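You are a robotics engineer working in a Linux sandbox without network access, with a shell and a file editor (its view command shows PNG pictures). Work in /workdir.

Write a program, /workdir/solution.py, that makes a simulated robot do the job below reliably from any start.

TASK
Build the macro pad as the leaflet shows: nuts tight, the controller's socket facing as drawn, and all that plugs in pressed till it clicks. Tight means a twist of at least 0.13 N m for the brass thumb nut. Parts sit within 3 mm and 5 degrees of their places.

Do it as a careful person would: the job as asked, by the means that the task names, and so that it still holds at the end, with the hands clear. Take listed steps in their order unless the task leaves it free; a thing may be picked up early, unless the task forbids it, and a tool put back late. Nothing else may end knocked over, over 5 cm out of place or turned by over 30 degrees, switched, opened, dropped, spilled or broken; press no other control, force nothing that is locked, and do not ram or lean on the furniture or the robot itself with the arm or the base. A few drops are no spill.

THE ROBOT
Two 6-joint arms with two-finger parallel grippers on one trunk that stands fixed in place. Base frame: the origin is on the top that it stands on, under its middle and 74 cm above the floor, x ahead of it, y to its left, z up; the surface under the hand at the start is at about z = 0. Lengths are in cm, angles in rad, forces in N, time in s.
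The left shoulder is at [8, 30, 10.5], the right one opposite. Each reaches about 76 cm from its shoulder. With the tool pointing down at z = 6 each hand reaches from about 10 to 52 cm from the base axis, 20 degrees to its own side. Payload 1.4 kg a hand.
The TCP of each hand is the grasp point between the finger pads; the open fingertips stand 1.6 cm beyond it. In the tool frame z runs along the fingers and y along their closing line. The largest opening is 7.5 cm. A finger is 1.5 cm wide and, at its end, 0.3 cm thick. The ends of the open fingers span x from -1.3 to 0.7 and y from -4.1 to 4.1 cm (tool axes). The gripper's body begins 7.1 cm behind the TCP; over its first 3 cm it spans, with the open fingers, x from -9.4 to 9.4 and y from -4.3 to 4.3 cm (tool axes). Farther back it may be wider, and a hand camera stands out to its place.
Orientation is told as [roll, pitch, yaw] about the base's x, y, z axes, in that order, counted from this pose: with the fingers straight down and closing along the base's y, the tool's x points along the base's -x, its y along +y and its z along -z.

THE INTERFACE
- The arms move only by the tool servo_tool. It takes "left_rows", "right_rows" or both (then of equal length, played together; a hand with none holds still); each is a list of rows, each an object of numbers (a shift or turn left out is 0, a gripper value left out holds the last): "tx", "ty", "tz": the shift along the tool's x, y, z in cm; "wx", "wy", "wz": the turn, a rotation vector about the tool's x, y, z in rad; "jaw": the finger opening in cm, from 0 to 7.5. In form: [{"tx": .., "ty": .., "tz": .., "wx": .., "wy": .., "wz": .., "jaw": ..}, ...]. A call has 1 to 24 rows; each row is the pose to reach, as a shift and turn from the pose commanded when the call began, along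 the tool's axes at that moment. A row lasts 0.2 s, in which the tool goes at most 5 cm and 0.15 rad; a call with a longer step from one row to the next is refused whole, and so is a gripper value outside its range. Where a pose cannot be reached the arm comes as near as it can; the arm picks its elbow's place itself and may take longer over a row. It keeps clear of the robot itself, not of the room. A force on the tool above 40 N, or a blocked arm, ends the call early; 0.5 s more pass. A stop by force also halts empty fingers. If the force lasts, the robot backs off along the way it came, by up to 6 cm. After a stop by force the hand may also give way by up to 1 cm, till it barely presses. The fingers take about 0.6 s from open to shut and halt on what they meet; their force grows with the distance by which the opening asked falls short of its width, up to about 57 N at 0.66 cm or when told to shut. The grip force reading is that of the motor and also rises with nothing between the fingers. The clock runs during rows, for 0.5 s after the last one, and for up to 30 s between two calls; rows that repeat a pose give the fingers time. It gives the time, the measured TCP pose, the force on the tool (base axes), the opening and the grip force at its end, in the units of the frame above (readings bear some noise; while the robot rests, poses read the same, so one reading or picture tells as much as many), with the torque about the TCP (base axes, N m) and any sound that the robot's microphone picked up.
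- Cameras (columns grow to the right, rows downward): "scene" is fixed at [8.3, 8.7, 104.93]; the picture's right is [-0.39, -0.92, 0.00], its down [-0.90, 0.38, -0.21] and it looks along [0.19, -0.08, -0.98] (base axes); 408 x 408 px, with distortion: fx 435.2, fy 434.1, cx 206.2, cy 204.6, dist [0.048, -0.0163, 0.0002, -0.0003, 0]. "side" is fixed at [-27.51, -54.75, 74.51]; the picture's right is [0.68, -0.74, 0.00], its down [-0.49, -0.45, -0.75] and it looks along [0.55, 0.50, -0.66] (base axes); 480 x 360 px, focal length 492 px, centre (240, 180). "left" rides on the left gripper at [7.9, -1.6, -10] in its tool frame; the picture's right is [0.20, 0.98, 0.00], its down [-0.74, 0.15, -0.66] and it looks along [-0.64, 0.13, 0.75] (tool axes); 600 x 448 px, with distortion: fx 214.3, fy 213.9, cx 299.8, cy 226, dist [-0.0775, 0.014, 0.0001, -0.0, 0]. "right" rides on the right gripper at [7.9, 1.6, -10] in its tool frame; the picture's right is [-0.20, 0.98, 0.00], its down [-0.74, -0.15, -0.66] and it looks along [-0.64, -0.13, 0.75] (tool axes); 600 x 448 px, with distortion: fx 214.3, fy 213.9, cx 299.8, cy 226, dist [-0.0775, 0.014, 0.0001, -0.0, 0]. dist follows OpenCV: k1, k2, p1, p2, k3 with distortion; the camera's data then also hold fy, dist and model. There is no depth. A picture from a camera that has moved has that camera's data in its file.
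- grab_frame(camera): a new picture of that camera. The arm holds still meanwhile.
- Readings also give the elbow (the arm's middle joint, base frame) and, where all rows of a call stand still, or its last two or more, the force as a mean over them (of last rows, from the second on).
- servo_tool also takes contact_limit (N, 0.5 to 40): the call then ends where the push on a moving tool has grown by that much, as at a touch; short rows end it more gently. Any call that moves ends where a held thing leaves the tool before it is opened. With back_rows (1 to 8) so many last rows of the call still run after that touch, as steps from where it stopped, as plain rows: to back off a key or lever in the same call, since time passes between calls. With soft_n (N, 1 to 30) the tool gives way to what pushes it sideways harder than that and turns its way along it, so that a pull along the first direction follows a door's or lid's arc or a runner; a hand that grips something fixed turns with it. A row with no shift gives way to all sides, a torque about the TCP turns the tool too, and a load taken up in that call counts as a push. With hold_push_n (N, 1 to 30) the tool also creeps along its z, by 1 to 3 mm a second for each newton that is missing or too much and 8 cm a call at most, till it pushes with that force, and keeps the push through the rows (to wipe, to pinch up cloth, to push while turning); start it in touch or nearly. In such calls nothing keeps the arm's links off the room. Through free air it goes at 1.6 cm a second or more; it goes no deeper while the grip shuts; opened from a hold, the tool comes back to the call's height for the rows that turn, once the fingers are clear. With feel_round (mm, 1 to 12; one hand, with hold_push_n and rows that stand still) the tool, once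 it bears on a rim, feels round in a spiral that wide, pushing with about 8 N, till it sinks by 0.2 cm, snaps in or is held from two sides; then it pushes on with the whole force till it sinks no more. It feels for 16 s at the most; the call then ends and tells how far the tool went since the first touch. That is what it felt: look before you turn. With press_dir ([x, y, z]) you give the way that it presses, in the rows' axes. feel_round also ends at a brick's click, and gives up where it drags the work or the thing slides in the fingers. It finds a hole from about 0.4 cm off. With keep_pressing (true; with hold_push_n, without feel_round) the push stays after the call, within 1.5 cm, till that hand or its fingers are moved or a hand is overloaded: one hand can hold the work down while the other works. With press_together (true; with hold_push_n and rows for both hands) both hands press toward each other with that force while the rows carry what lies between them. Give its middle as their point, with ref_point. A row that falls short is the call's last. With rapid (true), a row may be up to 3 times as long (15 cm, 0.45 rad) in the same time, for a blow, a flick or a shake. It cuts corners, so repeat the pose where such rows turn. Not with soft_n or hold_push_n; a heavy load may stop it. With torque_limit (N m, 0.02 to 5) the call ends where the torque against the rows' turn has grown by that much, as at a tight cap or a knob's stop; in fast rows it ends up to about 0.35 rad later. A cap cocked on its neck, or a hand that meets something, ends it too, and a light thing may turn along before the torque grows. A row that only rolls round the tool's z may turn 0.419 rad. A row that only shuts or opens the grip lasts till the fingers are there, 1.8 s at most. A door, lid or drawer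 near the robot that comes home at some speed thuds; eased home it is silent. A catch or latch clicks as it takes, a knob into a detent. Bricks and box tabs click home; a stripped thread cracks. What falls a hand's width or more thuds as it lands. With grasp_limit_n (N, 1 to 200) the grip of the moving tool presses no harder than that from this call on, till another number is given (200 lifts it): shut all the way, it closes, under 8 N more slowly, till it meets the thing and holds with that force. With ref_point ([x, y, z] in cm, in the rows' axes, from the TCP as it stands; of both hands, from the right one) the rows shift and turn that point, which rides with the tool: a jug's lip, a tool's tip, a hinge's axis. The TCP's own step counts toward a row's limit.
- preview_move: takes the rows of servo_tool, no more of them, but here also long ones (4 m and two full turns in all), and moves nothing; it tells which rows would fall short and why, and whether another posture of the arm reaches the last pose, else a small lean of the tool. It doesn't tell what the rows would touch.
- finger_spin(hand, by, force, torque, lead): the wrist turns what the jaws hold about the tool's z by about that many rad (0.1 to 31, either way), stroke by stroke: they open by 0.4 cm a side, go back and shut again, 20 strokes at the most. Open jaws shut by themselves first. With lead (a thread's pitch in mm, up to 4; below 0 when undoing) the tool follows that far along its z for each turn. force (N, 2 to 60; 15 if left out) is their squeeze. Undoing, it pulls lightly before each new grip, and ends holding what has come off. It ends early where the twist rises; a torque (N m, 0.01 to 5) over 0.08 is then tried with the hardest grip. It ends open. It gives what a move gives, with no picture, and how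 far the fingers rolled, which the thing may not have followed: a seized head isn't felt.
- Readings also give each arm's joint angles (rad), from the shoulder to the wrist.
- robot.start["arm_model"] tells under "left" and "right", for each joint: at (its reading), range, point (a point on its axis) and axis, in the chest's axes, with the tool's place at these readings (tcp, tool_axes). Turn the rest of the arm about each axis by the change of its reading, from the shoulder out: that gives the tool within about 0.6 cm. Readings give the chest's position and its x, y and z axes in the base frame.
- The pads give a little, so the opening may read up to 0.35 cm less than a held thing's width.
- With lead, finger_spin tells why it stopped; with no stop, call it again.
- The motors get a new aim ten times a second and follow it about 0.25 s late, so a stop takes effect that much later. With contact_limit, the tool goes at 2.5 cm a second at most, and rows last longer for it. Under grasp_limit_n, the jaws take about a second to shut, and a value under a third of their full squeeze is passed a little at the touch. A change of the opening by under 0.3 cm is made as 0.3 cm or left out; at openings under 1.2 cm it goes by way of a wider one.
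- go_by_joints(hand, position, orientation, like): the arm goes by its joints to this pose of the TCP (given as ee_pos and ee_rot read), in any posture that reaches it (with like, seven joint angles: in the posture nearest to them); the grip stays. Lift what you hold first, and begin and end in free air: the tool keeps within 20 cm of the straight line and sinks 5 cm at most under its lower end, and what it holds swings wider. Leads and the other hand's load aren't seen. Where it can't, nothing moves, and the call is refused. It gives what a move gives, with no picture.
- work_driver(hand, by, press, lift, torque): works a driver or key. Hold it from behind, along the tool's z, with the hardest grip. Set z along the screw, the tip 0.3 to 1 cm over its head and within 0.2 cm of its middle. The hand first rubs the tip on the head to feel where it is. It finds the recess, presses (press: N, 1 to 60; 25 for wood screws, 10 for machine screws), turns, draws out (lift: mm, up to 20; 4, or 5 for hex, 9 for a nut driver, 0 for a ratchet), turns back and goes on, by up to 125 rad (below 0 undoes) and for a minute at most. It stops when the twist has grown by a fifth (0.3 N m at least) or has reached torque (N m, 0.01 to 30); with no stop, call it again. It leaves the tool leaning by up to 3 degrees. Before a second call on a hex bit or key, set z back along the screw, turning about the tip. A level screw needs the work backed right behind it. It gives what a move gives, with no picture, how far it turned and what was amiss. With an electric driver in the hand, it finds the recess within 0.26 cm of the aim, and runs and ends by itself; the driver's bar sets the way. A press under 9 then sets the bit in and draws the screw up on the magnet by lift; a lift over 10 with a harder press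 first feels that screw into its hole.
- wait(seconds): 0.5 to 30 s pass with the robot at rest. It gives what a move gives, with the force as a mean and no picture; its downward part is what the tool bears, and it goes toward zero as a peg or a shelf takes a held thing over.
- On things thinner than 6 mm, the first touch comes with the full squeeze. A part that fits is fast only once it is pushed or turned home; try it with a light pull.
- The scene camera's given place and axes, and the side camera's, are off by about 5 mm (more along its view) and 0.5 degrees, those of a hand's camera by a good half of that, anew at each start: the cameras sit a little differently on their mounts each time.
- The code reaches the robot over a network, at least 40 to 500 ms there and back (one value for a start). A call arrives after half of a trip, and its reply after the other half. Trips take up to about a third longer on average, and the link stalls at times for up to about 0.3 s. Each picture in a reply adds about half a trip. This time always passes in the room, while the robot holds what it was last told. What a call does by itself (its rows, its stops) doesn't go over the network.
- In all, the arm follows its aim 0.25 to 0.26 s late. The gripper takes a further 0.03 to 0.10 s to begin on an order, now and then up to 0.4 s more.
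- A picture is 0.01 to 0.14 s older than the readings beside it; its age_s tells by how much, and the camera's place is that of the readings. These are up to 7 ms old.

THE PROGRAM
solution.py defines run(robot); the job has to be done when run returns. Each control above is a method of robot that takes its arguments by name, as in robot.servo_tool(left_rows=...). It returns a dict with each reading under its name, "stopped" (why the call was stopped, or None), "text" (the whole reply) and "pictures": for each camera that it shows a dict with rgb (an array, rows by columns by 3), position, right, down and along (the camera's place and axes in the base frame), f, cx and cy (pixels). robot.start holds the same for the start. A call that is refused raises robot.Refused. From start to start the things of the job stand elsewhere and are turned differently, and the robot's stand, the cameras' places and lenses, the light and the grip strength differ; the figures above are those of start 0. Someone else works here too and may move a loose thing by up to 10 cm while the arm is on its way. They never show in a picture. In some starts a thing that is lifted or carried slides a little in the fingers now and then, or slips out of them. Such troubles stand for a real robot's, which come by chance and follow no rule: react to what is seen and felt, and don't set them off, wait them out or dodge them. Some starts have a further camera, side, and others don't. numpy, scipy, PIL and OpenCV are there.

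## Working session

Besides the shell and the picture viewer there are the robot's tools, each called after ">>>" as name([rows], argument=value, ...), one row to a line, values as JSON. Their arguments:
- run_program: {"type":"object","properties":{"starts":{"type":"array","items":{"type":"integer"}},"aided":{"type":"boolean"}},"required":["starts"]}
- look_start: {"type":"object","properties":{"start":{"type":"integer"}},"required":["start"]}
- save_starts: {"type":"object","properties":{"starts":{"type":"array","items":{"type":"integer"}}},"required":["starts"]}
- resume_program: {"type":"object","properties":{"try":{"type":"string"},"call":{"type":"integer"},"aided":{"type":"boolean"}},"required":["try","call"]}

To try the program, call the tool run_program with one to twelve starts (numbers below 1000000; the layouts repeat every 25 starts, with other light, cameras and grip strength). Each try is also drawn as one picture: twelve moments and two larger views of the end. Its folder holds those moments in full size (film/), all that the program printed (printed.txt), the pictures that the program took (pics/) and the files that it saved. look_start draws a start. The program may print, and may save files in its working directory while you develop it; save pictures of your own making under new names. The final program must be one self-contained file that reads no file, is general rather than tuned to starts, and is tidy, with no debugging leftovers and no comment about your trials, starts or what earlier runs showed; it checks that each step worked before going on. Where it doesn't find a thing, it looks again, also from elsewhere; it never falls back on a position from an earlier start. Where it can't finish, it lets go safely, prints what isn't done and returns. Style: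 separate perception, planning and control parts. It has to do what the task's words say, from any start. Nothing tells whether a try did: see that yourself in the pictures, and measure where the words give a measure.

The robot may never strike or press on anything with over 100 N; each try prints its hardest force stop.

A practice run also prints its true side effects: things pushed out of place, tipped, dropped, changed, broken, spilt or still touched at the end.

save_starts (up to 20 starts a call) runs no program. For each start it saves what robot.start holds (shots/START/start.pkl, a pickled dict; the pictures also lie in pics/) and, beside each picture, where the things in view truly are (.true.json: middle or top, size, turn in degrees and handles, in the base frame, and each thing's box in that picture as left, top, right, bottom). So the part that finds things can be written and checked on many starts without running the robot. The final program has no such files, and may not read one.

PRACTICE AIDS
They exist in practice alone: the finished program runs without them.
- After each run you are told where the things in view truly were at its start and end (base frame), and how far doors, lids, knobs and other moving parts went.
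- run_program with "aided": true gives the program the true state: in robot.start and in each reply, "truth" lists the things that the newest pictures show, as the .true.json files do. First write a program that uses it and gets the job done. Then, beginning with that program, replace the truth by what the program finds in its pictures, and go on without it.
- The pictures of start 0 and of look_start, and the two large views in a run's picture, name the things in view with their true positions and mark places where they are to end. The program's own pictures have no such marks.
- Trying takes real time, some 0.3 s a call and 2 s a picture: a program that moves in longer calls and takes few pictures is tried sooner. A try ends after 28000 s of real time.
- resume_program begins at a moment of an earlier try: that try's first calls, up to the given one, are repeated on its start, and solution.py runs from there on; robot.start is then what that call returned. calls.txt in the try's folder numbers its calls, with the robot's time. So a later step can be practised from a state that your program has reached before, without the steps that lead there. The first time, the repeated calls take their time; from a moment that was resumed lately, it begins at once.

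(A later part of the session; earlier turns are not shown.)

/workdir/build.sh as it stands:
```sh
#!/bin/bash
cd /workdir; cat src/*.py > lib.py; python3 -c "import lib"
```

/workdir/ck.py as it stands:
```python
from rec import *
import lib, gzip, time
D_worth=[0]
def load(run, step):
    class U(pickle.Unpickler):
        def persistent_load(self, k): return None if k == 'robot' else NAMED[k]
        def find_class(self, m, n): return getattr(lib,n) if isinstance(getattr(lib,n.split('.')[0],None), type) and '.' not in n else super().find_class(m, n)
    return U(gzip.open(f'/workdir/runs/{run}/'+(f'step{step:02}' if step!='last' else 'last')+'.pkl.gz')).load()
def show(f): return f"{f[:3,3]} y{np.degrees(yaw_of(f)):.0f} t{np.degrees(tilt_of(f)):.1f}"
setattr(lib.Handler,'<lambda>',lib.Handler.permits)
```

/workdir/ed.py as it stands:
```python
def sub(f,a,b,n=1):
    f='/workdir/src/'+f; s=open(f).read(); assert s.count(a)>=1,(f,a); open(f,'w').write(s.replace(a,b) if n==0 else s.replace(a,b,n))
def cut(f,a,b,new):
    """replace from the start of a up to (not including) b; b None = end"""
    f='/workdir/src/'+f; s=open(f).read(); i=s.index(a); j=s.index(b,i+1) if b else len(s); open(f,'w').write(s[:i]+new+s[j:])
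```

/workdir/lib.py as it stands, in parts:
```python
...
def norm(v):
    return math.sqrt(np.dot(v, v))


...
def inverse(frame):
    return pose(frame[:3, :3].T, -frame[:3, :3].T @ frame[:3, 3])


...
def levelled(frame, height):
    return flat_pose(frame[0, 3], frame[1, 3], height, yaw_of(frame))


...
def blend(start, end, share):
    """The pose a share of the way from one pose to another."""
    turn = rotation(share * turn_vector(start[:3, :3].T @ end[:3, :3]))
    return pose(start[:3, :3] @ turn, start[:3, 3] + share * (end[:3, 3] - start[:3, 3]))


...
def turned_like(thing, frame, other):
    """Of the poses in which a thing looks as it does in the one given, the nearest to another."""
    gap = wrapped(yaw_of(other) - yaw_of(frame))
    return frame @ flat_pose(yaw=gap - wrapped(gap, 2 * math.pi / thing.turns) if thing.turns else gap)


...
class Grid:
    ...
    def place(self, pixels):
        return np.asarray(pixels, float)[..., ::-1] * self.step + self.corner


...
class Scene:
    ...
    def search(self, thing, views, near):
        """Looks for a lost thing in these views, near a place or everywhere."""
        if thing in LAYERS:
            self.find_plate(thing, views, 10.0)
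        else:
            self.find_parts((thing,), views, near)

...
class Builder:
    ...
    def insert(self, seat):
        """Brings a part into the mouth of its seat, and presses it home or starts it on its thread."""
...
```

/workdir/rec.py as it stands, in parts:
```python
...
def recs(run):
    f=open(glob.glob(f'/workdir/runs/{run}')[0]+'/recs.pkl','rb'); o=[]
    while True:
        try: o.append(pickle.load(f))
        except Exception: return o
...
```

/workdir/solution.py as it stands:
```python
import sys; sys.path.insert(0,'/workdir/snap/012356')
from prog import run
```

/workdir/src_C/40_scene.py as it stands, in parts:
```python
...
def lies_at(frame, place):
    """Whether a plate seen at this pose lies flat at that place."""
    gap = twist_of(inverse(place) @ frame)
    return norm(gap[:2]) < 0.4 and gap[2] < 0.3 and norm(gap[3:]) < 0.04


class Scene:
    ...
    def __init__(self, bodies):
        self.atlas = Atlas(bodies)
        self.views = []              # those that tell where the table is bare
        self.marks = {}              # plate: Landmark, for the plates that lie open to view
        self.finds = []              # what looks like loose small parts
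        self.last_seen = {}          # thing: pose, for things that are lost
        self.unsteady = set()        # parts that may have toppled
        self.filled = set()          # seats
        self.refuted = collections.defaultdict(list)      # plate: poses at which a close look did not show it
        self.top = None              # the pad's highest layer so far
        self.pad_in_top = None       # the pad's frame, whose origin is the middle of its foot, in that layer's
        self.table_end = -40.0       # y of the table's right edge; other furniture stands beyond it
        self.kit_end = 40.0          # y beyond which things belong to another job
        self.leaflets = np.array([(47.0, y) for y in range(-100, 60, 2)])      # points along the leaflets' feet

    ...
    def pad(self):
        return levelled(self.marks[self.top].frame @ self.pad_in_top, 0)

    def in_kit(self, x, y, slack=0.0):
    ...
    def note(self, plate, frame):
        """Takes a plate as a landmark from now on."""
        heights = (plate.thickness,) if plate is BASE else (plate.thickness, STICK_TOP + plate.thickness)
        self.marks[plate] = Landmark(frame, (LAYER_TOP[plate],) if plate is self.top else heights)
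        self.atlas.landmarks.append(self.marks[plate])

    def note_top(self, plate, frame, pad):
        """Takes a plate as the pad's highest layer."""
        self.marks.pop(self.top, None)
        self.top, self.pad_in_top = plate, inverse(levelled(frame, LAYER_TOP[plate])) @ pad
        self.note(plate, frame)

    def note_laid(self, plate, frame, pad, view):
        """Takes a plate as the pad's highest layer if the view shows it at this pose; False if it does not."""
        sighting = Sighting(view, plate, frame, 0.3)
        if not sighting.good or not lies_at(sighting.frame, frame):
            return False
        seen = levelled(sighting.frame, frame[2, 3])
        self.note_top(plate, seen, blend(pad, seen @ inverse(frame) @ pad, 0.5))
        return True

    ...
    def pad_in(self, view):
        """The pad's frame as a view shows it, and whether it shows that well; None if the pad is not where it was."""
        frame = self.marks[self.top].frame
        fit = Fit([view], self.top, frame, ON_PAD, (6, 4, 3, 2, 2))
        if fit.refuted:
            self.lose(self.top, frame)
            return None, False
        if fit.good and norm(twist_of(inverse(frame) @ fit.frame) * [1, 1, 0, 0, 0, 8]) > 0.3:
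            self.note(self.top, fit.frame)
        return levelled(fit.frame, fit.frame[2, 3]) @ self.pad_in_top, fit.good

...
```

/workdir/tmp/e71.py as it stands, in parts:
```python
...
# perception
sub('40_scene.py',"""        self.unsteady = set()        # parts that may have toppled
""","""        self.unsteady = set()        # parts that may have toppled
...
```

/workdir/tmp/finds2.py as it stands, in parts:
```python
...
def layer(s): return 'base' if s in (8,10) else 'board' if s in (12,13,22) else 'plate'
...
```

```bash
cd /workdir && python3 - <<'E'
import re,glob,numpy as np
np.set_printoptions(suppress=True,precision=2,linewidth=200)
rows=[]
for f in sorted(glob.glob('runs/0[56]*/log.txt')):
    for l in open(f):
        m=re.search(r'laid (\w+) (\d+)/(\d+) \[([^\]]*)\](.*)',l)
        if m:
            g=np.array(m[4].split(),float); rows.append(g) if m[1]=='True' else print(f[5:17],l.strip()[:170])
r=np.array(rows); print(len(r)); 
for name,x in (('lat',np.hypot(r[:,0],r[:,1])),('z',r[:,2]),('turn',np.linalg.norm(r[:,3:],axis=1))): print(name,np.percentile(x,[50,90,97,99,100]))
E
cat src/55_grasps.py | sed -n 63,440p
```

```text
062_start65/ 383.1 c237   laid False 211/227 [-0.12 -0.08  0.31  0.5   0.48 -0.12] true-bel [ 0.08 -0.03  0.19] dy-0 tilt0
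065_start86/ 199.7 c116   laid False 129/144 [ 0.12 -0.04  0.34 -0.09  0.6   0.05] true-bel [-0.    0.15  0.35] dy0 tilt0
222
lat [0.15 0.24 0.31 0.34 0.35]
z [0.09 0.16 0.21 0.23 0.25]
turn [0.32 0.66 0.82 0.99 1.29]


def plate_grasps(plate, frame, floor):
    """Ways to take a plate: by its long edges, an open one also by one rail, and the circuit board also by its encoder.

    The floor tells how high what lies under the plate is at some points.
    """
    grasps, heavy, lean = [], plate is BASE, math.asin(frame[2, 1])
    for yaw, pitch, u, roll in itertools.product(ALONG, PITCHES, (0, -1, 1) if heavy else (0, -1.6, 1.6, -3.2, 3.2, -4.8, 4.8),
                                                 (0, -lean / 2, -lean) if 0.1 < abs(lean) < STEEP and not heavy else (0,)):
        tips = (PLATE_BITE + HALF_WIDTH * abs(math.sin(roll))) * tool_pose([0, 0, 0], yaw, pitch)[:3, 2]
        grasps.append(Grasp(tips, yaw, pitch, 2 * HALF_WIDTH * math.cos(roll) - 0.05, 1.25, (1.0 if heavy else 0.3) * abs(u) + 8 * abs(roll),
                            HARDEST if heavy else PLATE_GRIP))
        upright = pose(rotation([roll, 0, 0]), [u, 0, -plate.thickness / 2])
        grasps[-1].hand, grasps[-1].way = upright @ grasps[-1].hand, upright[:3, 2]
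    if plate in (SPACER, TOP_FRAME) and abs(lean) < 0.1:
        grasps += [Grasp([u, v, -plate.thickness / 2 - PLATE_BITE], yaw, pitch, 0.75, 1.25, 3.8 + 0.3 * abs(u), fitting=False)
                   for u, v, yaw, pitch in itertools.product((0, -2, 2), (-2.4, 2.4), ALONG, PITCHES[:5])]
    tips = np.array([[carry(frame @ grasp.hand, fingertips(opening)) for opening in (grasp.opening, grasp.width)] for grasp in grasps])
    piled = plate is BOARD and frame[2, 3] > STICK_TOP and tilt_of(frame) < 0.1      # by its edges, a plate under it would come too
    for grasp, (opened, shut) in zip(grasps, (tips[..., 2] - floor(tips)).min(-1)):
        rise = max(-opened, -shut, 0)
        grasp.hand = shifted(*rise * grasp.way / (frame[2, :3] @ grasp.way)) @ grasp.hand
        grasp.touching = opened + rise < 0.15
        grasp.cost += (2 if grasp.touching else 9) * rise + 4 * (rise > PLATE_BITE + 0.05 or piled)
    if plate is BOARD and abs(lean) < STEEP:
        grasps += [Grasp([KNOB_U, 0, 0.17 + 0.4 * abs(pitch)], yaw, pitch, 1.15, 1.2, 0.8)
                   for yaw in ALONG + ACROSS for pitch in (0, -0.2, 0.2, -0.4)]
    return grasps


def toppled_grasps(form):
    """Ways to take a toppled part.  To right it, the hand leans one way as it takes it and the other way as it puts it down."""
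    body = next(carry(form.lie, solid) for solid, paint in form.solids if paint == OWN)
    middle, (length, width) = (body.min(0) + body.max(0)) / 2, 2 * form.half_sizes - 0.12
    sides = [(yaw, [middle[0], 0], width, 0.0) for yaw in ALONG] + [(yaw, [0, 0], length, 0.6) for yaw in ACROSS if form.whole is not DISPLAY]
    grasps = [Grasp(leaning_tips(yaw, pitch, spot), yaw, pitch, span, 1.1, 2 * play, fitting=False, play=play)
              for yaw, spot, span, play in sides for pitch in PITCHES]
    for yaw, extra in itertools.product(ALONG, (0, 0.12, -0.12, 0.25, -0.25)):
        lean = form.roll / 2 + extra
        tips = middle - 0.2 * np.array([math.sin(lean), 0, math.cos(lean)])
        tips[2] = max(tips[2], 0.15 + 0.6 * math.sin(lean))
        grasps.append(Grasp(tips, yaw, lean * math.cos(yaw), width, 1.1, 6 * abs(extra) - 3 * lean, fitting=False))
        grasps[-1].righting = form.righting
    return grasps


@functools.cache
def part_grasps(part, cramped):
    """Ways to take a small part: upright ones with which it can be fitted, and any with which it can be moved.

    In a cramped place the hand may also lean sideways.
    """
    if part not in PARTS:
        return toppled_grasps(part)
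    grasps, tips = [], [0, 0, FITTING[part][0]]
    for yaw in ALONG + ACROSS if part.turns else np.arange(-11, 13) * math.pi / 12:
        width = 2 * part.half_sizes[0 if yaw in ACROSS else 1] - 0.12
        tippy = part is DISPLAY and yaw in ACROSS      # it stands on a narrow plug, and a push from the side topples it
        if part is CONTROLLER and yaw in ACROSS:       # by the header on its board
            grasps.append(Grasp(tips, yaw, 0, 0.89, 0.5, 0, touching=True, first=Grasp([0, 0, 0.35], yaw, 0, width, 1.0, 0, PLATE_GRIP)))
        elif part is not CONTROLLER and not tippy:
            flange = 0.09 * (part in SWITCHES.values())      # a switch is held above it
            grasps.append(Grasp(tips, yaw, 0, width - flange, 1.0 + flange, 0))
        sides = [(yaw, width - 0.07, 4.0, 0) if tippy else (yaw, width, 0.3 * width, 0)]
        if part.turns == 4:                            # or askew, even by two corners
            sides += [(yaw + skew, share * width, 1.0 + abs(skew), (share - 1) * width)
                      for skew, share in ((0.35, 1.25), (-0.35, 1.25), (math.pi / 4, 1.38))]
        grasps += [Grasp(leaning_tips(turn, pitch), turn, pitch, span, 1.1, cost, fitting=False, play=play)
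                   for turn, span, cost, play in sides for pitch in PITCHES]
        for pitch, roll in itertools.product((0, 0.2, 0.4, 0.55), ROLLS if cramped and not tippy else ()):
            height = 0.15 + 0.55 * pitch + 1.7 * abs(roll)
            if height + abs(roll) < part.top - 0.05:
                grasps.append(Grasp([0, 0, height], yaw, pitch, width + 0.1, 1.0, 1.0, fitting=False, play=0.1, roll=roll))
    return grasps


def soft_grasp(part, yaw):
    """A way to take a small part that lies anyhow, so softly that the fingers slide off anything that is fast."""
    span = 2 * norm(part.half_sizes)
    return Grasp([0, 0, 0.5], yaw, 0, span, 1.2, 0, SOFTEST, fitting=False, play=span - 0.6)


def rolling_grasp(middle, lean):
    """A way to hold the nut, whose middle is at this height, before or after it is rolled."""
    return Grasp([0, 0, min(middle, 0.7)], 0.0, lean, 2 * NUT.half_sizes[0] - 0.1, 0.9, 0, fitting=False)


# ================================================================ planning: moves

BRUSH = 0.45        # by which the balls that stand for an arm are larger than it is
CRAMPED = 11.0      # from an arm's foot, within which a hand may have to lean out to take something

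Move = collections.namedtuple("Move", "cost body grasp thing frame target")
Shove = collections.namedtuple("Shove", "cost body hands drag")


def any_landing(body, grasp):
    return [(0.0, None)]


def upright_landing(body, grasp):
    return [(0.0, None)] * (grasp.righting is not None)


def anywhere(place):
    return True


class Planner:
    """Chooses the arm, the grasp and the place for each move.

    Where a thing may go is given as its landings: a function of an arm's body and a grasp that lists (cost, pose).
    """

    def __init__(self, room, bodies, permits):
        self.room, self.scene, self.bodies = room, room.scene, bodies
        self.permits = permits      # asks the robot whether it lets a hand get to a move's grasp
        self.tried = []             # poses in which a hand has gone for something
        self.barred = []            # arms' bodies, each with a pose that its hand has no way to
        self.shunned = []           # poses in which a hand could not put something down

    def foot_distance(self, frame):
        return min(norm(frame[:2, 3] - body.chain.foot) for body in self.bodies)

    def others(self):
        """For each arm's body, the balls of the other arm as it waits."""
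        postures = {body: body.posture(self.room.parking(body), 0) for body in self.bodies}
        return {body: np.vstack([other.arm_balls(postures[other]), other.hand_balls(postures[other])])
                for body, other in zip(self.bodies, self.bodies[::-1])}

    def strain(self, body, hand, opening, load=NO_LOAD, way=UP):
        """The cost of working with the hand in this pose and of coming there; infinite where that can't be done."""
        gap, higher = self.room.clearance(body, hand, opening, load, self.others[body]), shifted(*3.5 * way) @ hand
        if gap > -BRUSH:
            gap = min(gap, self.room.clearance(body, higher, opening, load, self.others[body]))
        if gap <= -BRUSH:
            return math.inf
        slack = min(body.slack(body.posture(place, 0)).min() for place in (hand, higher))
        return 1.5 * max(1.5 - gap, 0) + 6 * (gap < 0) + 4 * max(0.2 - slack, 0) if slack > 0.04 else math.inf

    def obstruction(self, thing, frame, grasps):
        """For each grasp on a thing at this pose, the cost of what is or may be in the fingers' way."""
        points = np.array([carry(frame @ grasp.hand, grasp.sweep()) for grasp in grasps])
        struck = np.maximum(points[..., 2], 0) < self.scene.heights(points, 0.15, (thing,))
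        unsure = (points[..., 2] < 1.8) & ~self.scene.vacant(points)
        strange = unsure & (points[..., 2] < STICK_TOP + 0.1) & self.scene.occupied(points, thing, frame)
        return 0.05 * unsure.sum(1) + 0.35 * strange.sum(1) + 3.0 * struck.any(1) + 0.5 * struck.sum(1)

    def repetition(self, hand):
        """The cost of going for something as a hand has before: with the fingers at the same spots, or in the same pose."""
        near = [old for old in self.tried if distance(hand, old) < 0.8 and abs(hand[:3, 1] @ old[:3, 1]) > 0.9]
        return sum(0.8 + 0.8 * (norm(turn_vector(inverse(hand) @ old)) < 0.15) for old in near)

    def moves(self, thing, frame, landings):
        """All the ways to take a thing at this pose to one of its landings."""
        def floor(points):
            tops = self.scene.heights(points, 0.1, (thing,) + PARTS)
            return tops * (tops < points[..., 2] + PLATE_BITE + 0.3)

        cramped = self.foot_distance(frame) < CRAMPED
        for grasp in plate_grasps(thing, frame, floor) if thing in LAYERS else part_grasps(thing, cramped):
            for body in self.bodies:
                if body.posture(frame @ grasp.hand) is not None:
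                    cost, target = min(landings(body, grasp), key=lambda landing: landing[0], default=(math.inf, None))
                    if cost < math.inf:
                        cost += grasp.cost + self.strain(body, frame @ grasp.first.hand, grasp.first.opening, way=frame[:3, :3] @ grasp.way)
                    if cost < math.inf:
                        yield Move(cost, body, grasp, thing, frame, target)

    def allowed(self, move):
        """Whether a move's grasp is not barred; close to the robot, the robot is asked."""
        hand = move.grasp.over(move.frame)
        if any(body is move.body and norm(twist_of(inverse(old) @ hand) * [1, 1, 1, 8, 8, 8]) < 0.7 for body, old in self.barred):
            return False
        if min(self.foot_distance(hand), norm(hand[:2, 3])) < 17 and not self.permits(move):
            self.barred.append((move.body, hand))
            return False
        return True

    def ranked(self, thing, frame, landings, each=1):
        """The safest of those moves that are allowed, so many for each arm at most, the very safest first."""
        moves, best = list(self.moves(thing, frame, landings)), []
        if moves:
            costs = self.obstruction(thing, frame, [move.grasp.first for move in moves])
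            costs += [self.repetition(frame @ move.grasp.hand) for move in moves]
            moves = sorted((move._replace(cost=move.cost + cost) for move, cost in zip(moves, costs)), key=lambda move: move.cost)
        for move in moves:
            if best and (each == 1 or move.cost > best[0].cost + 2.5):
                break
            if sum(other.body is move.body for other in best) < each and self.allowed(move):
                best.append(move)
        return best

    def viewpoints(self, body, lens, opening, thing, held, hand):
        """Poses near one over the pad from which the camera sees the pad past the plate in the hand, the best first."""
        plate, pad, load = self.scene.top, self.scene.pad, carry_balls(held, thing.balls)
        points = carry(self.scene.marks[plate].frame, plate.points)
        sides = ((plate.normals[:, 1] > 0.9, 25), (plate.normals[:, 1] < -0.9, 25), (np.abs(plate.normals[:, 0]) > 0.9, 8))
        free = cv2.erode(beside_gripper(lens, body, opening, carry(held, thing.corners)), np.ones((17, 17)), borderValue=0)
        back, options = pad[:3, 0] * np.sign(pad[:3, 0] @ hand[:3, 0]), []
        for along, across in itertools.product((2.5, 5.0, 0.0), (6.5, -6.5, 8.0, -8.0, 5.0, -5.0)):
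            spot = raised(body, shifted(*along * back + across * pad[:3, 1]) @ hand, 7.5)
            gap, camera = self.room.clearance(body, spot, opening, load, self.others[body]), spot @ body.camera_in_hand()
            if gap > 0 and carry(spot, load[:, :3])[:, 2].min() > PAD_TOP + 0.8:
                shown = sample(free, lens.project(carry(inverse(camera), points)), cv2.INTER_NEAREST, cv2.BORDER_CONSTANT)
                worth = shown * np.minimum(level_sharpness(lens, camera, points) / 10, 1) ** 2
                options.append((sum(min(worth[side].sum() / enough, 1) for side, enough in sides)
                                + 0.3 * min(gap, 1.5) - 0.03 * distance(spot, hand), spot))
        return [spot for _, spot in sorted(options, key=lambda option: -option[0])]

    def stack_landings(self, plate, pad):
        """A plate's poses on the stack, in the pad's frame."""
        def landings(body, grasp):
            tips, bed = carry(grasp.hand, fingertips(grasp.width)), LAYER_TOP[plate] - plate.thickness
            under = -plate.thickness - tips[np.abs(tips[:, 1]) < HALF_WIDTH - 0.05, 2]      # how far the fingers reach in under it
            for turn in (np.eye(4), HALF_TURN)[:plate.turns] if grasp.fitting and (bed + under < POST_TOP - 0.7).all() else ():
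                target = shifted(z=LAYER_TOP[plate]) @ turn
                hand = pad @ target @ grasp.hand
                cost = self.strain(body, shifted(z=0.7) @ hand, grasp.opening)
                if cost < math.inf:
                    points = carry(shifted(z=0.4) @ hand, grasp.sweep())
                    yield cost + 3.0 * (points[:, 2] < self.scene.heights(points, 0.15, (plate, self.scene.top, BASE))).any(), target
        return landings

    def stroke(self, body, seat, pad):
        """The least and the greatest yaw between which a hand can turn a nut."""
        place = carry(pad, seat.place + [0, 0, 0.5 + FINGERTIP])
        away = place[:2] - body.chain.foot
        yaws = math.atan2(away[1], away[0]) + np.arange(-1.95, 2.0, 0.15)
        easy = [self.strain(body, tool_pose(place, yaw), NUT_OPENING) < 1.4 for yaw in yaws]
        runs = [[yaw for yaw, _ in run] for good, run in itertools.groupby(zip(yaws, easy), lambda pair: pair[1]) if good]
        run = max(runs, key=len, default=[0.0])
        spare = max(run[-1] - run[0] - 2.9, 0) / 2
        return run[0] + spare, run[-1] - spare

    def approaches(self, body, seat, pad):
        """The yaws on the pad at which a hand can serve a seat, each with its cost."""
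        if seat.part is NUT:
            low, high = self.stroke(body, seat, pad)
            return [(4 / (high - low) - 1.3, high - yaw_of(pad))] if high - low > 1.4 else []
        tips = seat.place + [0, 0, FITTING[seat.part][0] + FINGERTIP]
        costs = [(self.strain(body, pad @ tool_pose(tips, yaw), 3.5), yaw) for yaw in FITTING[seat.part][1]]
        return [(cost + 0.3 * (yaw != 0), yaw) for cost, yaw in costs if cost < math.inf]

    def seat_landings(self, seat, pad):
        """A small part's poses in its seat, in the pad's frame."""
        approaches, turns = {body: self.approaches(body, seat, pad) for body in self.bodies}, seat.part.turns

        def landings(body, grasp):
            return [(cost, flat_pose(*seat.place, yaw - grasp.yaw)) for cost, yaw in approaches[body]
                    if grasp.fitting and (turns == 0 or abs(wrapped(yaw - grasp.yaw, 2 * math.pi / turns)) < 0.1)]
        return landings

    def crowds(self, pad):
        """Whether a pad that stands here is where a hand has to lean out to take a part from beside its arm's foot."""
        offsets = [(frame, frame[:2, 3] - body.chain.foot) for thing, frame in self.scene.things() if thing in PARTS for body in self.bodies]
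        return any(over(BASE, pad, frame[:3, 3] + np.r_[9 * unit(away), 0], 7.5)[0] for frame, away in offsets if norm(away) < CRAMPED - 1.2)

    def hardship(self, pad, enough=math.inf):
        """The cost of the worst of the work on a pad that stands here, or of the first that costs enough."""
        worst = 2.0 * (self.crowds(pad) or min(body.foot_gap(carry(pad, BASE.points)).min() for body in self.bodies) < 5.5)
        for seat in NUT_SEATS + [PLUG_SEATS[i] for i in (0, 2, 5, -1)]:
            if worst < enough:
                costs = [cost for body in self.bodies for cost, _ in self.approaches(body, seat, pad)]
                worst = max(worst, min(costs, default=math.inf))
        return worst

    def pad_on(self, base):
        """The pad's frame on a base at this pose, turned the way that is less work."""
        def work(pad):
            jobs = [(plate, self.stack_landings(plate, pad)) for plate in (BOARD, SWITCH_PLATE)]
            jobs.append((CONTROLLER, self.seat_landings(PLUG_SEATS[0], pad)))
            known = [(thing, self.scene.whereabouts(thing), landings) for thing, landings in jobs]
            return self.hardship(pad) + sum(min([move.cost for move in self.moves(*job)] + [4.0 if job[0] in LAYERS else 1.5])
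                                            for job in known if job[1] is not None)
        return min((levelled(base, 0), levelled(base, 0) @ HALF_TURN), key=work)

    def free_places(self, thing, frame, margin):
        """Poses on the table with bare table all round, the handiest first."""
        grid = Grid(1.0, (0, 48), (self.scene.table_end, self.scene.kit_end))
        points = grid.points(0.7)
        free = self.scene.vacant(points) | over(thing, frame, points, 1.0)[0] & (frame[2, 3] < thing.rest + 0.3)
        free = (free & (self.scene.heights(points, 0.5, (thing,) if thing in LAYERS else ()) == 0)).astype(np.uint8)
        reach = np.min([np.abs(np.linalg.norm(points[..., :2] - body.chain.foot, axis=-1) - 28) for body in self.bodies], 0)
        costs = 0.05 * np.maximum(reach - 5, 0) + 0.04 * np.linalg.norm(points[..., :2] - frame[:2, 3], axis=-1)
        costs += 0.15 * np.maximum(18 - np.hypot(grid.x, grid.y), 0) + 0.1 * np.maximum(self.scene.table_end + 12 - grid.y, 0)
        window, places = Grid(1.0, (-13, 14), (-13, 14)).points(0), []
        for turn in np.arange(-11, 13) * math.pi / 12 if thing in LAYERS else np.arange(-5, 7) * math.pi / 6:
            yaw = yaw_of(frame) + turn
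            footprint = over(thing, flat_pose(yaw=yaw), window, margin)[0].astype(np.uint8)
            cells = np.argwhere(cv2.erode(free, footprint, borderValue=0))
            places += [(costs[i, j] + 0.1 * abs(turn), i, j, yaw) for i, j in cells if thing in LAYERS or i % 2 == j % 2 == 0]
        return [flat_pose(grid.x[i, j], grid.y[i, j], thing.rest, yaw) for _, i, j, yaw in sorted(places)]

    def shelves(self, thing):
        """A plate's poses on top of the loose plates that are needed after it."""
        later = LAYERS[LAYERS.index(thing) + 1:] if thing in LAYERS[1:] else ()
        return [mark.frame @ shifted(z=thing.thickness) @ turn for plate, mark in self.scene.marks.items() for turn in (np.eye(4), HALF_TURN)
                if plate in later and not plate.fittings and tilt_of(mark.frame) < 0.03 and self.scene.lying_on(plate) is None]

    def onto_table(self, holds, useful):
        """The first of these moves of a thing that can end on a free place of the table that is useful; None if none can."""
        thing, frame = holds[0].thing, holds[0].frame
        roomy, tight = (self.free_places(thing, frame, margin) for margin in ((1.6, 1.0) if thing in LAYERS else (2.6, 1.8)))
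        useless = np.full((1, 4, 4), math.inf)
        for most, places in ((1.0, roomy), (1.0, tight), (1.0, self.shelves(thing)), (2.2, roomy + tight)):
            for place in places:
                if (np.abs(useless - place) < [0.2, 0.2, 0.2, 1.5]).all((1, 2)).any():
                    continue
                for move in holds:
                    hand, load = move.grasp.put(place) @ move.grasp.hand, carry_balls(inverse(move.grasp.hand), thing.balls)
                    if all(distance(hand, old) > 5 for old in self.shunned) and self.strain(move.body, hand, move.grasp.opening, load) < most:
                        if useful(place):
                            return move._replace(target=move.grasp.put(place))
                        useless = np.vstack([useless, [place]])
                        break
        return None

    def aside(self, thing, frame, useful, landings=any_landing):
        """A move that puts a thing on a free place of the table that is useful; None if there is none."""
        holds = self.ranked(thing, frame, landings, 2)
        return self.onto_table(holds, useful) if holds else None

    def leads_to(self, thing, landings):
        """Tells of a place whether a thing can be taken from there straight to one of its landings."""
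        return lambda place: any(move.cost < 1.5 for move in self.moves(thing, place, landings))

    def inward(self, thing, frame):
        """A move that brings a thing nearer to where both hands reach; None if there is none."""
        return self.aside(thing, frame, lambda place: abs(place[1, 3]) < abs(frame[1, 3]) - 4 and 18 < place[0, 3] < 36)

    def next_move(self, thing, frame, landings):
        """The next move on a thing's way to one of its landings, and whether it is the last."""
        moves = self.ranked(thing, frame, landings)
        if moves and moves[0].cost < 3.2:
            return moves[0], True
        relay = self.aside(thing, frame, self.leads_to(thing, landings))
        if moves and (relay is None or relay.cost + 1.5 > moves[0].cost):
            return moves[0], True
        return relay or self.inward(thing, frame), False

    def clearing(self, thing, frame):
        """A move that gets a plate out of the way, or a toppled part nearer to standing upright; None if there is none."""
        if thing not in LAYERS:
            return self.aside(thing, frame, anywhere, upright_landing) or self.aside(thing, frame, self.leads_to(thing, upright_landing))
        handy = self.scene.top and self.aside(thing, frame, self.leads_to(thing, self.stack_landings(thing, self.scene.pad)))
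        return handy or self.aside(thing, frame, anywhere)

    def shove(self, plate, frame, bodies):
        """How shut fingers free a plate that leans on something or lies hard by it; None if none of these arms can do that.

        They push its upper edge off what it leans on, are set on it and drag it away.
        """
        def crossing(side):
            away = -side * unit(frame[:3, 1] * [1, 1, 0])
            line = carry(frame, [0, side * HALF_WIDTH, 0]) + np.outer(np.arange(-7, 20) / 4, away)
            return line, self.scene.heights(line, 1.2, (plate,) + PARTS), away

        line, tops, away = max(map(crossing, (-1, 1)), key=lambda way: way[0][0, 2] + way[1][:7].max())
        end = 11 + np.argmin(tops[11:])
        low, edge = tops[:end + 1].max() + 0.3, frame[2, 3] + HALF_WIDTH * abs(frame[2, 1])
        spots = [(*line[0, :2], low), (*line[end, :2], low)] if edge > low + 0.3 else [(*line[end, :2], edge + 0.5)]
        drag, shoves = away * (5.4 if plate in (SPACER, TOP_FRAME) else 2.0), []
        for body, yaw, pitch in itertools.product(bodies, ALONG, PITCHES):
            hands = [tool_pose(spot, yaw_of(frame) + yaw, pitch) @ shifted(z=-FINGERTIP) for spot in spots]
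            cost = max(self.strain(body, hand, 0.0) for hand in (hands[0], shifted(*drag - UP * spots[-1][2]) @ hands[-1]))
            shoves.append(Shove(cost + 3 * abs(pitch) + self.repetition(hands[0]), body, hands, drag))
        return min((shove for shove in shoves if shove.cost < math.inf), key=lambda shove: shove.cost, default=None)

    def pinch(self, part, frame):
        """The easiest move that takes a part softly from where it lies on the pad."""
        grasps = [soft_grasp(part, yaw) for yaw in ALONG]
        return min((Move(self.strain(body, grasp.over(frame), grasp.opening), body, grasp, part, frame, None)
                    for body in self.bodies for grasp in grasps), key=lambda move: move.cost)

    def rolling_place(self, body, frame):
```

```bash
cd /workdir && cat > tmp/pit.py <<'E'
import sys; sys.path.insert(0,'/workdir')
from ck import *
import re
rows=[]
for d in sorted(glob.glob('/workdir/runs/06[256]*')):
    run=d.split('/')[-1]
    if not os.path.exists(d+'/step08.pkl.gz'): continue
    try: B=load(run,8)
    except Exception as e: print(run,e); continue
    S=B.scene; off=inverse(S.pad_in_top)[:2,3]   # top frame's origin in the pad's frame
    pad=S.pad; R=[r for r in recs(run) if r['step']>=10]
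    def tr(n): 
        c=[t['centre'] for r in R for t in r['truth'] if n in t['name']]; return np.mean(c,0)[:2] if c else np.full(2,np.nan)
    true=pad[:2,:2].T@(tr('top frame')-(tr('circuit')+tr('switch plate'))/2)
    L=open(d+'/log.txt').read().split('\n'); F=[np.array(re.search(r'\[([^\]]*)\]',l)[1].split(),float)[:2] for l in L if ' home True' in l]
    f=np.mean(F,0) if F else np.full(2,np.nan)
    print(run,off,true,f,len(F)); rows.append(np.r_[off,true,f])
r=np.array(rows); r=r[~np.isnan(r).any(1)]
print(r.std(0)); 
for k in (0,1): print('slope true',np.polyfit(r[:,k],r[:,2+k],1),'slope finds',np.polyfit(r[:,k],r[:,4+k],1),np.corrcoef(r[:,k],r[:,4+k])[0,1])
E
timeout 400 python3 tmp/pit.py
```

```text
Traceback (most recent call last):
  File "/workdir/tmp/pit.py", line 7, in <module>
    if not os.path.exists(d+'/step08.pkl.gz'): continue
           ^^
NameError: name 'os' is not defined. Did you forget to import 'os'?
```

```bash
cd /workdir && sed -i 's/^import re$/import re,os/' tmp/pit.py && timeout 400 python3 tmp/pit.py
```

```text
062_start52 [0.02 0.01] [ 0.05 -0.  ] [-0.02  0.01] 11
062_start53 [-0.09 -0.05] [0.01 0.02] [-0.17 -0.05] 11
062_start54 [-0.11 -0.03] [-0.01 -0.  ] [-0.03 -0.1 ] 10
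062_start55 [-0.04 -0.  ] [-0.04 -0.01] [0.   0.01] 10
062_start64 [-0.07 -0.03] [ 0.1  -0.01] [-0.14  0.07] 2
062_start65 [0.07 0.05] [-0.01  0.05] [0.14 0.03] 11
062_start67 [0.02 0.08] [-0.09 -0.01] [0.17 0.06] 11
062_start70 [-0.09 -0.05] [-0.02 -0.02] [-0.09 -0.06] 11
062_start72 [-0.12  0.11] [-0.06  0.04] [-0.11  0.06] 11
062_start75 [0.09 0.07] [ 0.02 -0.04] [0.1  0.04] 11
062_start76 [ 0.06 -0.  ] [-0. -0.] [0.12 0.07] 9
065_start101 [0.05 0.01] [-0.09 -0.04] [0.13 0.08] 11
065_start83 [-0.16 -0.05] [ 0.01 -0.05] [-0.15 -0.04] 4
065_start84 [-0.   -0.04] [-0.05  0.01] [ 0.03 -0.07] 10
065_start87 [ 0.04 -0.04] [ 0.   -0.05] [ 0.07 -0.05] 11
065_start88 [-0.01 -0.02] [0. 0.] [-0.09  0.01] 11
065_start89 [-0.05  0.01] [-0.05 -0.03] [0.07 0.03] 11
065_start91 [ 0.15 -0.02] [-0. -0.] [0.11 0.02] 11
065_start93 [-0.01  0.08] [-0.01  0.04] [-0.15  0.07] 10
065_start96 [-0.02 -0.07] [-0.01 -0.02] [-0.03 -0.14] 11
065_start98 [-0.13 -0.05] [-0.  0.] [ 0.   -0.13] 10
066_start100 [-0.04  0.05] [ 0.01 -0.03] [-0.03  0.06] 11
066_start107 [-0.01  0.09] [-0.05  0.01] [0.12 0.08] 10
066_start108 [-0.07  0.04] [ 0. -0.] [ 0.01 -0.06] 2
066_start111 [ 0.05 -0.06] [-0.05 -0.02] [nan nan] 0
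066_start77 [-0.02 -0.02] [0.05 0.06] [-0.02 -0.03] 11
066_start78 [-0.04 -0.13] [0.09 0.03] [-0.04 -0.14] 11
066_start80 [-0.04 -0.01] [ 0.11 -0.02] [-0.09  0.04] 11
066_start81 [ 0.03 -0.06] [-0.    0.01] [ 0.03 -0.05] 11
066_start85 [0.03 0.08] [-0. -0.] [0.08 0.09] 11
066_start94 [ 0.01 -0.02] [0.03 0.  ] [-0.03 -0.06] 10
066_start97 [-0.06  0.01] [0.01 0.08] [-0.02 -0.03] 10
066_start99 [0.02 0.05] [ 0.01 -0.05] [0.07 0.07] 10
[0.07 0.05 0.05 0.03 0.09 0.07]
slope true [-0.05 -0.  ] slope finds [0.97 0.02] 0.7078687820901486
slope true [ 0.04 -0.  ] slope finds [ 0.96 -0.  ] 0.7643459951918302
```

```bash
cd /workdir && python3 - <<'E'
from ed import *
sub('40_scene.py', "return norm(gap[:2]) < 0.4 and gap[2] < 0.3 and norm(gap[3:]) < 0.04", "return norm(gap[:2]) < 0.8 and gap[2] < 0.55 and norm(gap[3:]) < 0.05")
sub('40_scene.py', '''    """Whether a plate seen at this pose lies flat at that place."""''', '''    """Whether a plate seen at this pose lies at that place on the stack, and so not on top of a post."""''')
sub('40_scene.py', '''        self.top = None              # the pad's highest layer so far
        self.pad_in_top = None       # the pad's frame, whose origin is the middle of its foot, in that layer's
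''', '''        self.top = None              # the pad's highest layer so far
''')
sub('40_scene.py', '''        return levelled(self.marks[self.top].frame @ self.pad_in_top, 0)
''', '''        """The pad's frame, whose origin is the middle of its foot."""
        return levelled(self.marks[self.top].frame, 0)
''')
sub('40_scene.py', '''        """Takes a plate as the pad's highest layer."""
        self.marks.pop(self.top, None)
        self.top, self.pad_in_top = plate, inverse(levelled(frame, LAYER_TOP[plate])) @ pad
        self.note(plate, frame)
''', '''        """Takes a plate as the highest layer of a pad that points this way."""
        self.marks.pop(self.top, None)
        self.top = plate
        self.note(plate, turned_like(plate, levelled(frame, LAYER_TOP[plate]), pad))
''')
sub('40_scene.py', '''        seen = levelled(sighting.frame, frame[2, 3])
        self.note_top(plate, seen, blend(pad, seen @ inverse(frame) @ pad, 0.5))
''', '''        self.note_top(plate, sighting.frame, pad)
''')
sub('40_scene.py', "return levelled(fit.frame, fit.frame[2, 3]) @ self.pad_in_top, fit.good", "return levelled(fit.frame, fit.frame[2, 3] - LAYER_TOP[self.top]), fit.good")
E
grep -n pad_in_top src/* devtail.py; cat src/50_room.py; grep -h -A1 "TROUBLE.*slipped" runs/06[256]*/log.txt | grep held | cut -c1-170
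```

```text
# ================================================================ planning: ways through the air

# The trunk between the arms, as balls (x, y, z, radius).
MAST = np.array([(0, 0, 0, 6.2), (0, 0, 3.5, 6.2), (0, 0, 8, 4.8), (0, 0, 12, 3.8)]
                + [(-0.25 * (z - 12), 0, z, 3.4) for z in range(16, 50, 4)], float)
BENCH_GAPS = (2.6, 4.4)           # from the table's right edge to the bench beside it: at the near end, and farther on
BENCH_PIPE = (3.7, 8.3, 1.1)      # a pipe along the bench: gap, z, radius
LEAFLET_SLOPE = 1.08
CRUISE = 8.6          # the grasp point's height between places
DETOURS = ((), (30.0,), (22.0,), (26.0, 0.8), (32.0, 0.4), (20.0, 0.4))      # inner radius, fan
NO_LOAD = np.zeros((0, 4))


def ball_gaps(first, second):
    return np.linalg.norm(first[:, None, :3] - second[:, :3], axis=-1) - first[:, None, 3] - second[:, 3]


def carry_balls(frame, balls):
    return np.c_[carry(frame, balls[:, :3]), balls[:, 3]]


def finger_balls(opening):
    slices = ((0, 0.15, 1.0, 0.6), (0, 0.3, -0.4, 0.8), (-1.5, 0.3, -0.5, 0.8), (-0.3, 0.6, -2.3, 1.2), (-2.4, 0.6, -2.3, 1.2),
              (-0.6, 0.8, -3.9, 1.5), (-3, 0.8, -4, 1.8), (-0.8, 1.0, -5.5, 1.7), (-4.6, 1.0, -5.7, 1.7))
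    return np.array([(x, side * (opening / 2 + y), z, radius) for x, y, z, radius in slices for side in (-1, 1)])


class Room:
    """What the arms have to keep clear of."""

    def __init__(self, scene):
        self.scene = scene

    def margin(self, balls):
        """The least gap between these balls and the furniture, the leaflets and the trunk."""
        x, y, z, radius = balls.T
        beyond = self.scene.table_end - y
        gaps = [np.interp(x, (10, 14), BENCH_GAPS) - beyond - radius, ball_gaps(balls, MAST),
                np.hypot(BENCH_PIPE[0] - beyond, BENCH_PIPE[1] - z) - BENCH_PIPE[2] - radius]
        if x.max() > 35:
            feet, places = self.scene.leaflets.T[:, :, None]
            front = (feet - x) * math.sin(LEAFLET_SLOPE) + z * math.cos(LEAFLET_SLOPE)
            gaps.append(np.hypot(np.maximum(front, 0), np.maximum(np.abs(y - places) - 0.2 - 0.09 * z, 0)) - radius)
        return min(gap.min() for gap in gaps)

    def headroom(self, balls):
        """The least gap between these balls and the things on the table."""
        low = balls[balls[:, 2] - balls[:, 3] < 6]
        return (low[:, 2] - low[:, 3] - np.maximum(self.scene.heights(low[:, :3], 1.5), 1.2)).min() if len(low) else math.inf

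    def clearance(self, body, hand, opening=WIDE_OPEN, load=NO_LOAD, others=NO_LOAD):
        """The least gap of an arm with its hand at this pose to the room, to itself and to other balls."""
        joints = body.posture(hand, 0.015)
        if joints is None:
            return -math.inf
        links, gripper = body.arm_balls(joints), body.hand_balls(joints)
        moving = np.vstack([gripper[:-2], carry_balls(hand, np.vstack([finger_balls(opening), load]))])
        whole = np.vstack([moving, gripper[-2:], links[11:]])
        return min(self.margin(whole), self.headroom(gripper), ball_gaps(moving, links[:10]).min(),
                   ball_gaps(whole, others).min(initial=99) - 1.0)

    def above(self, body, hand, height, *bulk):
        """A pose over another at about this height: straight above it if that is clear, else a little aside."""
        def worth(option):
            return min(self.clearance(body, option, *bulk), 1.5) - 0.15 * distance(option, hand) - 0.3 * max(height - option[2, 3], 0)

        straight = raised(body, hand, height)
        if worth(straight) > 1.0:
            return straight
        aside = [raised(body, shifted(*shift) @ hand, height) for reach in (2.5, 5.0) for shift in disc(reach, 0)[::3]]
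        return max([straight] + aside, key=worth)

    def parking(self, body):
        """Where a hand waits."""
        for bearing in np.sign(body.chain.foot[1]) * np.radians([45, 30, 15, 0]):
            hand = tool_pose([*(body.chain.foot + 22 * np.array([math.cos(bearing), math.sin(bearing)])), 11], bearing)
            if self.clearance(body, hand) > 3.5:
                break
        return hand


def raised(body, hand, height):
    """The pose above another at this height; where the arm can't get there, as high as it can."""
    for level in np.arange(height, hand[2, 3], -1.0):
        higher = body.leaning(shifted(z=level - hand[2, 3]) @ hand, 0.2)
        if higher is not None:
            return higher
    return hand


def sweep(body, start, end, inner=None, fan=math.pi):
    """Poses from one pose to another round the arm's foot, by way of an inner radius within a fan if one is given."""
    def polar(hand):
        away = hand[:2, 3] - body.chain.foot
        bearing = math.atan2(away[1], away[0])
        return np.array([norm(away), bearing, hand[2, 3], wrapped(hand_yaw(hand) - bearing)])

    marks = [polar(start), polar(end)]
    leans = [pose(rotation(-UP * hand_yaw(hand)) @ hand[:3, :3]) for hand in (start, end)]
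    if inner is not None:
        marks[1:1] = [np.r_[inner, np.clip(mark[1], -fan, fan), max(mark[2], CRUISE), mark[3]] for mark in marks]
    legs = [max(math.hypot(b[0] - a[0], (b[1] - a[1]) * max(a[0], b[0]), b[2] - a[2]) / 4.0,
                abs(b[1] + b[3] - a[1] - a[3]) / 0.135, abs(b[3] - a[3]) / 0.2, 1e-3) for a, b in zip(marks, marks[1:])]
    count = math.ceil(max(sum(legs), norm(turn_vector(inverse(leans[0]) @ leans[1])) / 0.1))
    stations, path = np.cumsum([0] + legs) / sum(legs), []
    for share in np.arange(1, count) / count:
        reach, bearing, height, turn = (np.interp(share, stations, values) for values in np.array(marks).T)
        spot = body.chain.foot + reach * np.array([math.cos(bearing), math.sin(bearing)])
        hand = flat_pose(*spot, height, bearing + turn) @ blend(*leans, share)
        leant = body.leaning(hand)
        path.append(hand if leant is None else leant)
    return path + [end]


def route(room, body, start, goal, opening=WIDE_OPEN, load=NO_LOAD, others=NO_LOAD):
    """Poses that lead up from the start, across and down to the goal; None if no way is clear."""
    def clear(hand):
        return room.clearance(body, hand, opening, load, others)

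    def sag(hand):
        return CRUISE - 3.6 - carry(hand, load[:, :3])[:, 2].min(initial=99)

    if clear(goal) < -0.5:
        return None
    first, last = (room.above(body, hand, CRUISE, opening, load, others) for hand in (start, goal))
    wanted, least = min(2.0, clear(first), clear(last)) - 0.4, min(0.0, clear(first), clear(last)) - 0.3
    ways = []
    for detour in DETOURS:
        path = sweep(body, first, last, *detour)
        gap = min(clear(hand) for hand in path)
        droop = max(map(sag, path)) - max(sag(first), sag(last), 0)
        if gap > least and droop < 1.6:
            ways.append((max(wanted - gap, droop), [first] + path + [goal]))
            if ways[-1][0] <= 0:
                break
    return min(ways, key=lambda way: way[0], default=(0, None))[1]


class Survey:
    """Chooses the places to look from, so that the table is seen twice and from many postures."""

    GOOD = 4.5      # pixels per cm
    LEAST_GAIN = {"left": 4, "right": 14}      # cells

    def __init__(self, room, lens, variant, near=None):
        self.room, self.lens, self.variant, self.grid = room, lens, variant, Grid(2.0)
        self.points = self.grid.points(0.5)
        x, y = self.grid.x, self.grid.y
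        wanted = (x > 1) & (x < 54) & (y < min(31, room.scene.kit_end + 7)) if near is None else np.hypot(x - near[0, 3], y - near[1, 3]) < 13
        wanted &= np.hypot(x, y) > 7
        self.wanted = {"left": wanted & (y > -6), "right": wanted & (y < 8)}
        self.seen = np.zeros(self.grid.shape)
        self.candidates, self.rolls = {}, {"left": [], "right": []}

    def concerns(self, body):
        return self.wanted[body.side].sum() > 20

    def _cover(self, camera, clear):
        pixels = self.lens.project(carry(inverse(camera), self.points))
        steep = camera[2, 3] / np.linalg.norm(self.points - camera[:3, 3], axis=-1)
        return clear(pixels) & (level_sharpness(self.lens, camera, self.points) * steep > self.GOOD)

    def add(self, view):
        self.rolls[view.body.side].append(view.body.joints(view.reading)[5])
        self.seen += self._cover(view.camera, lambda pixels: view.shows(pixels, 12))

    def _prepare(self, body):
        free = cv2.erode(beside_gripper(self.lens, body, WIDE_OPEN), np.ones((25, 25)), borderValue=0)
        found = []
        for reach, bearing, turn, pitch in itertools.product(
                (17, 25, 33, 39), np.radians(np.arange(-100, 101, 20) + 7 * self.variant % 20), (-1.7, -0.85, 0, 0.85, 1.7), (0.25, 0)):
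            spot = body.chain.foot + reach * np.array([math.cos(bearing), math.sin(bearing)])
            hand = tool_pose([*spot, 11.5], bearing + turn, pitch)
            joints = body.posture(hand, 0.06)
            if joints is not None:
                cover = self._cover(hand @ body.camera_in_hand(),
                                    lambda pixels: sample(free, pixels, cv2.INTER_NEAREST, cv2.BORDER_CONSTANT) > 0)
                found.append((hand, joints, cover))
        return found

    def next_way(self, body, start, others):
        """The way to the pose that shows most of the wanted cells still unseen; None if none is worth it."""
        if body.side not in self.candidates:
            self.candidates[body.side] = self._prepare(body)
        need = np.select([self.seen == 0, self.seen == 1], [1.0, 0.3]) * self.wanted[body.side]
        need *= self.grid.y > self.room.scene.table_end
        options, here = self.candidates[body.side], body.chain.solve(start, stretch=True)
        gains = np.array([need[cover].sum() for _, _, cover in options])
        effort = np.array([1 + 0.12 * np.abs(joints - here).max()
                           + 0.3 * (np.abs(self.rolls[body.side] - joints[5]) < 0.6).sum() for _, joints, _ in options])
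        for index in np.argsort(-gains / effort):
            hand = options[index][0]
            if gains[index] >= self.LEAST_GAIN[body.side] and self.room.clearance(body, hand, others=others) > 3.5:
                way = route(self.room, body, start, hand, others=others)
                if way is not None:
                    del options[index]
                    return way
        return None


 111.6 c50    held [ 12.01 -12.62   3.65] y160 t1.4 true-bel [ 0.18 -0.2  -2.76] dy-0 tilt0 w0.0 gf40.2 F[-1.1, -0.9, -0.6]
 168.9 c93    held [ 10.34 -16.35   7.2 ] y-50 t0.6 true-bel [ 2.36  1.55 -6.4 ] dy10 tilt7 w3.8 gf0.0 F[0.3, 0.6, 0.9]
1068.0 c691    held [ 34.1  -36.27   6.49] y-42 t0.4 true-bel [ 0.   -2.12 -6.44] dy5 tilt0 w0.0 gf0.0 F[-0.4, -0.5, -1.3]
 236.2 c168    held [22.   -2.    4.59] y8 t0.3 true-bel [ 0.3  -4.   -3.14] dy1 tilt25 w4.54 gf0.0 F[0.4, -0.8, -0.1]
2353.1 c1501    held [19.26 -1.75  4.88] y8 t0.8 true-bel [ 3.55  0.46 -3.03] dy-25 tilt64 w0.0 gf41.4 F[0.6, 0.7, -0.1]
 254.0 c150    held [ 28.26 -11.78   7.26] y-115 t1.5 true-bel [ 2.65 -1.92 -5.66] dy-19 tilt12 w4.4 gf0.0 F[-0.4, -0.2, 0.0]
 939.9 c522    held [ 29.8  -11.98   6.03] y-175 t0.4 true-bel [ 1.3  -2.43 -6.03] dy-13 tilt0 w0.0 gf38.6 F[0.8, 0.3, 1.7]
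1086.1 c619    held [ 29.93 -16.58   1.88] y-94 t44.9 true-bel [ 0.04  0.54 -1.83] dy0 tilt45 w1.98 gf0.0 F[-1.2, -2.6, -1.4]
 344.8 c212    held [ 27.12 -10.31   3.22] y90 t0.8 true-bel [ 4.27  0.02 -1.87] dy-0 tilt23 w2.43 gf0.0 F[-0.7, -0.1, -0.2]
 274.0 c188    held [ 19.9  -41.3    8.23] y-114 t2.3 true-bel [ 3.49  0.2  -6.18] dy-13 tilt0 w2.45 gf0.0 F[0.3, 0.8, 0.0]
 312.0 c204    held [29.42  3.21  8.72] y136 t6.0 true-bel [ 4.76  5.18 -7.77] dy-12 tilt13 w3.92 gf0.0 F[1.1, -1.0, -0.1]
 352.6 c231    held [19.05 -9.78  4.22] y171 t2.3 true-bel [-0.05 -1.33 -2.17] dy1 tilt0 w3.12 gf0.1 F[0.9, -1.3, -0.1]
 109.2 c49    held [16.73 -5.3   3.99] y5 t0.4 true-bel [-0.03 -0.2  -3.1 ] dy0 tilt0 w0.0 gf43.8 F[-1.7, -2.3, -1.2]
 914.7 c489    held [ 29.09 -22.05   3.23] y35 t0.9 true-bel [-0.28  0.24 -0.38] dy-0 tilt0 w0.31 gf22.3 F[0.5, 0.2, -1.6]
1676.8 c1023    held [23.99 -9.94  2.52] y170 t1.0 true-bel [ 0.02  0.05 -1.07] dy-0 tilt0 w0.0 gf0.0 F[0.2, 0.0, 1.9]
 151.4 c100    held [ 15.01 -42.93   1.91] y94 t0.3 true-bel [ 0.1   0.43 -1.73] dy0 tilt0 w0.0 gf41.3 F[0.0, -0.6, 1.9]
 967.3 c627    held [ 17.36 -11.83   6.17] y50 t0.6 true-bel [-1.36  0.83 -6.12] dy-6 tilt0 w0.0 gf39.8 F[-0.8, -1.0, -0.3]
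 825.9 c429    held [33.33 -3.36  6.46] y-174 t5.3 true-bel [ 0.71  0.12 -6.46] dy-15 tilt0 w0.0 gf0.0 F[-0.1, -0.1, -0.2]
1257.0 c616    held [ 21.05 -39.06   3.32] y59 t0.8 true-bel [ 0.04 -0.05 -0.37] dy-0 tilt1 w0.3 gf25.4 F[0.0, 0.5, -1.0]
1631.8 c831    held [ 18.75 -11.3    6.78] y-9 t0.8 true ? w0.0 gf39.4 F[-0.8, 0.4, 0.3]
 198.2 c101    held [ 27.31 -21.67   7.  ] y-24 t1.1 true-bel [ 2.08 -5.04 -5.52] dy-2 tilt1 w0.0 gf39.3 F[2.2, -0.5, 1.0]
 256.1 c151    held [ 36.27 -50.72   3.95] y88 t13.8 true-bel [ 0.61  0.42 -3.05] dy-0 tilt14 w3.94 gf0.0 F[-1.4, 1.3, -2.1]
 277.0 c167    held [ 36.16 -50.09   2.94] y87 t14.7 true-bel [ 0.82 -0.21 -2.04] dy1 tilt14 w3.82 gf0.0 F[-0.1, -0.5, -1.5]
1527.6 c933    held [17.93 -2.91  0.36] y-7 t0.3 true-bel [-0.03 -0.09 -0.31] dy0 tilt0 w0.27 gf55.3 F[0.9, 0.6, 2.1]
 760.5 c467    held [ 36.09 -31.33   7.12] y-35 t2.3 true-bel [ 2.03  1.63 -7.07] dy-0 tilt180 w0.0 gf36.5 F[-1.0, 0.6, 0.3]
 246.9 c163    held [ 19.1  -14.01   5.83] y155 t0.7 true-bel [ 1.5   3.51 -4.28] dy0 tilt26 w2.65 gf0.1 F[2.2, -3.2, 1.0]
```

```bash
cd /workdir && ./build.sh && python3 tmp/rp122.py >/dev/null && python3 tmp/rp122b.py && grep -n "blend(" src/* | wc -l && cp lib.py solution.py && cp -r src src_D
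```

```text
[ 18.98 -11.08   0.89] y-9 t0.0
pad True [ 18.89 -10.99   0.  ] y-9 t0.0 [ 19.17 -11.01  -0.06] y-9 t0.0 [ 0.28  0.02 -0.06  0.    0.   -0.03]
laid cork sheet True 134 139 [-0.15 -0.05  0.02 -0.07 -0.13  0.3 ] [ 19.01 -11.03   1.05] y-8 t0.1
True
pad True [ 19.08 -11.04   0.  ] y-9 t0.0 [ 19.12 -11.03  -0.03] y-9 t0.0 [ 0.04  0.01 -0.03  0.    0.    0.02]
[ 19.18 -11.03   2.54] y-9 t0.4
laid circuit board True 75 83 [-0.23 -0.02  0.05  0.07  0.07 -0.04] [ 18.89 -11.02   1.27] y-9 t0.1
True
pad False [ 19.03 -10.92   0.  ] y-9 t0.0 [ 19.04 -10.93  -0.05] y-9 t0.0 [ 0.01 -0.01 -0.05  0.    0.    0.01]
[ 19.09 -11.03   2.63] y-9 t0.6
laid spacer True 217 228 [-0.07 -0.1   0.09  0.02 -0.17 -0.17] [ 18.95 -11.02   1.48] y-9 t0.2
True
4
```

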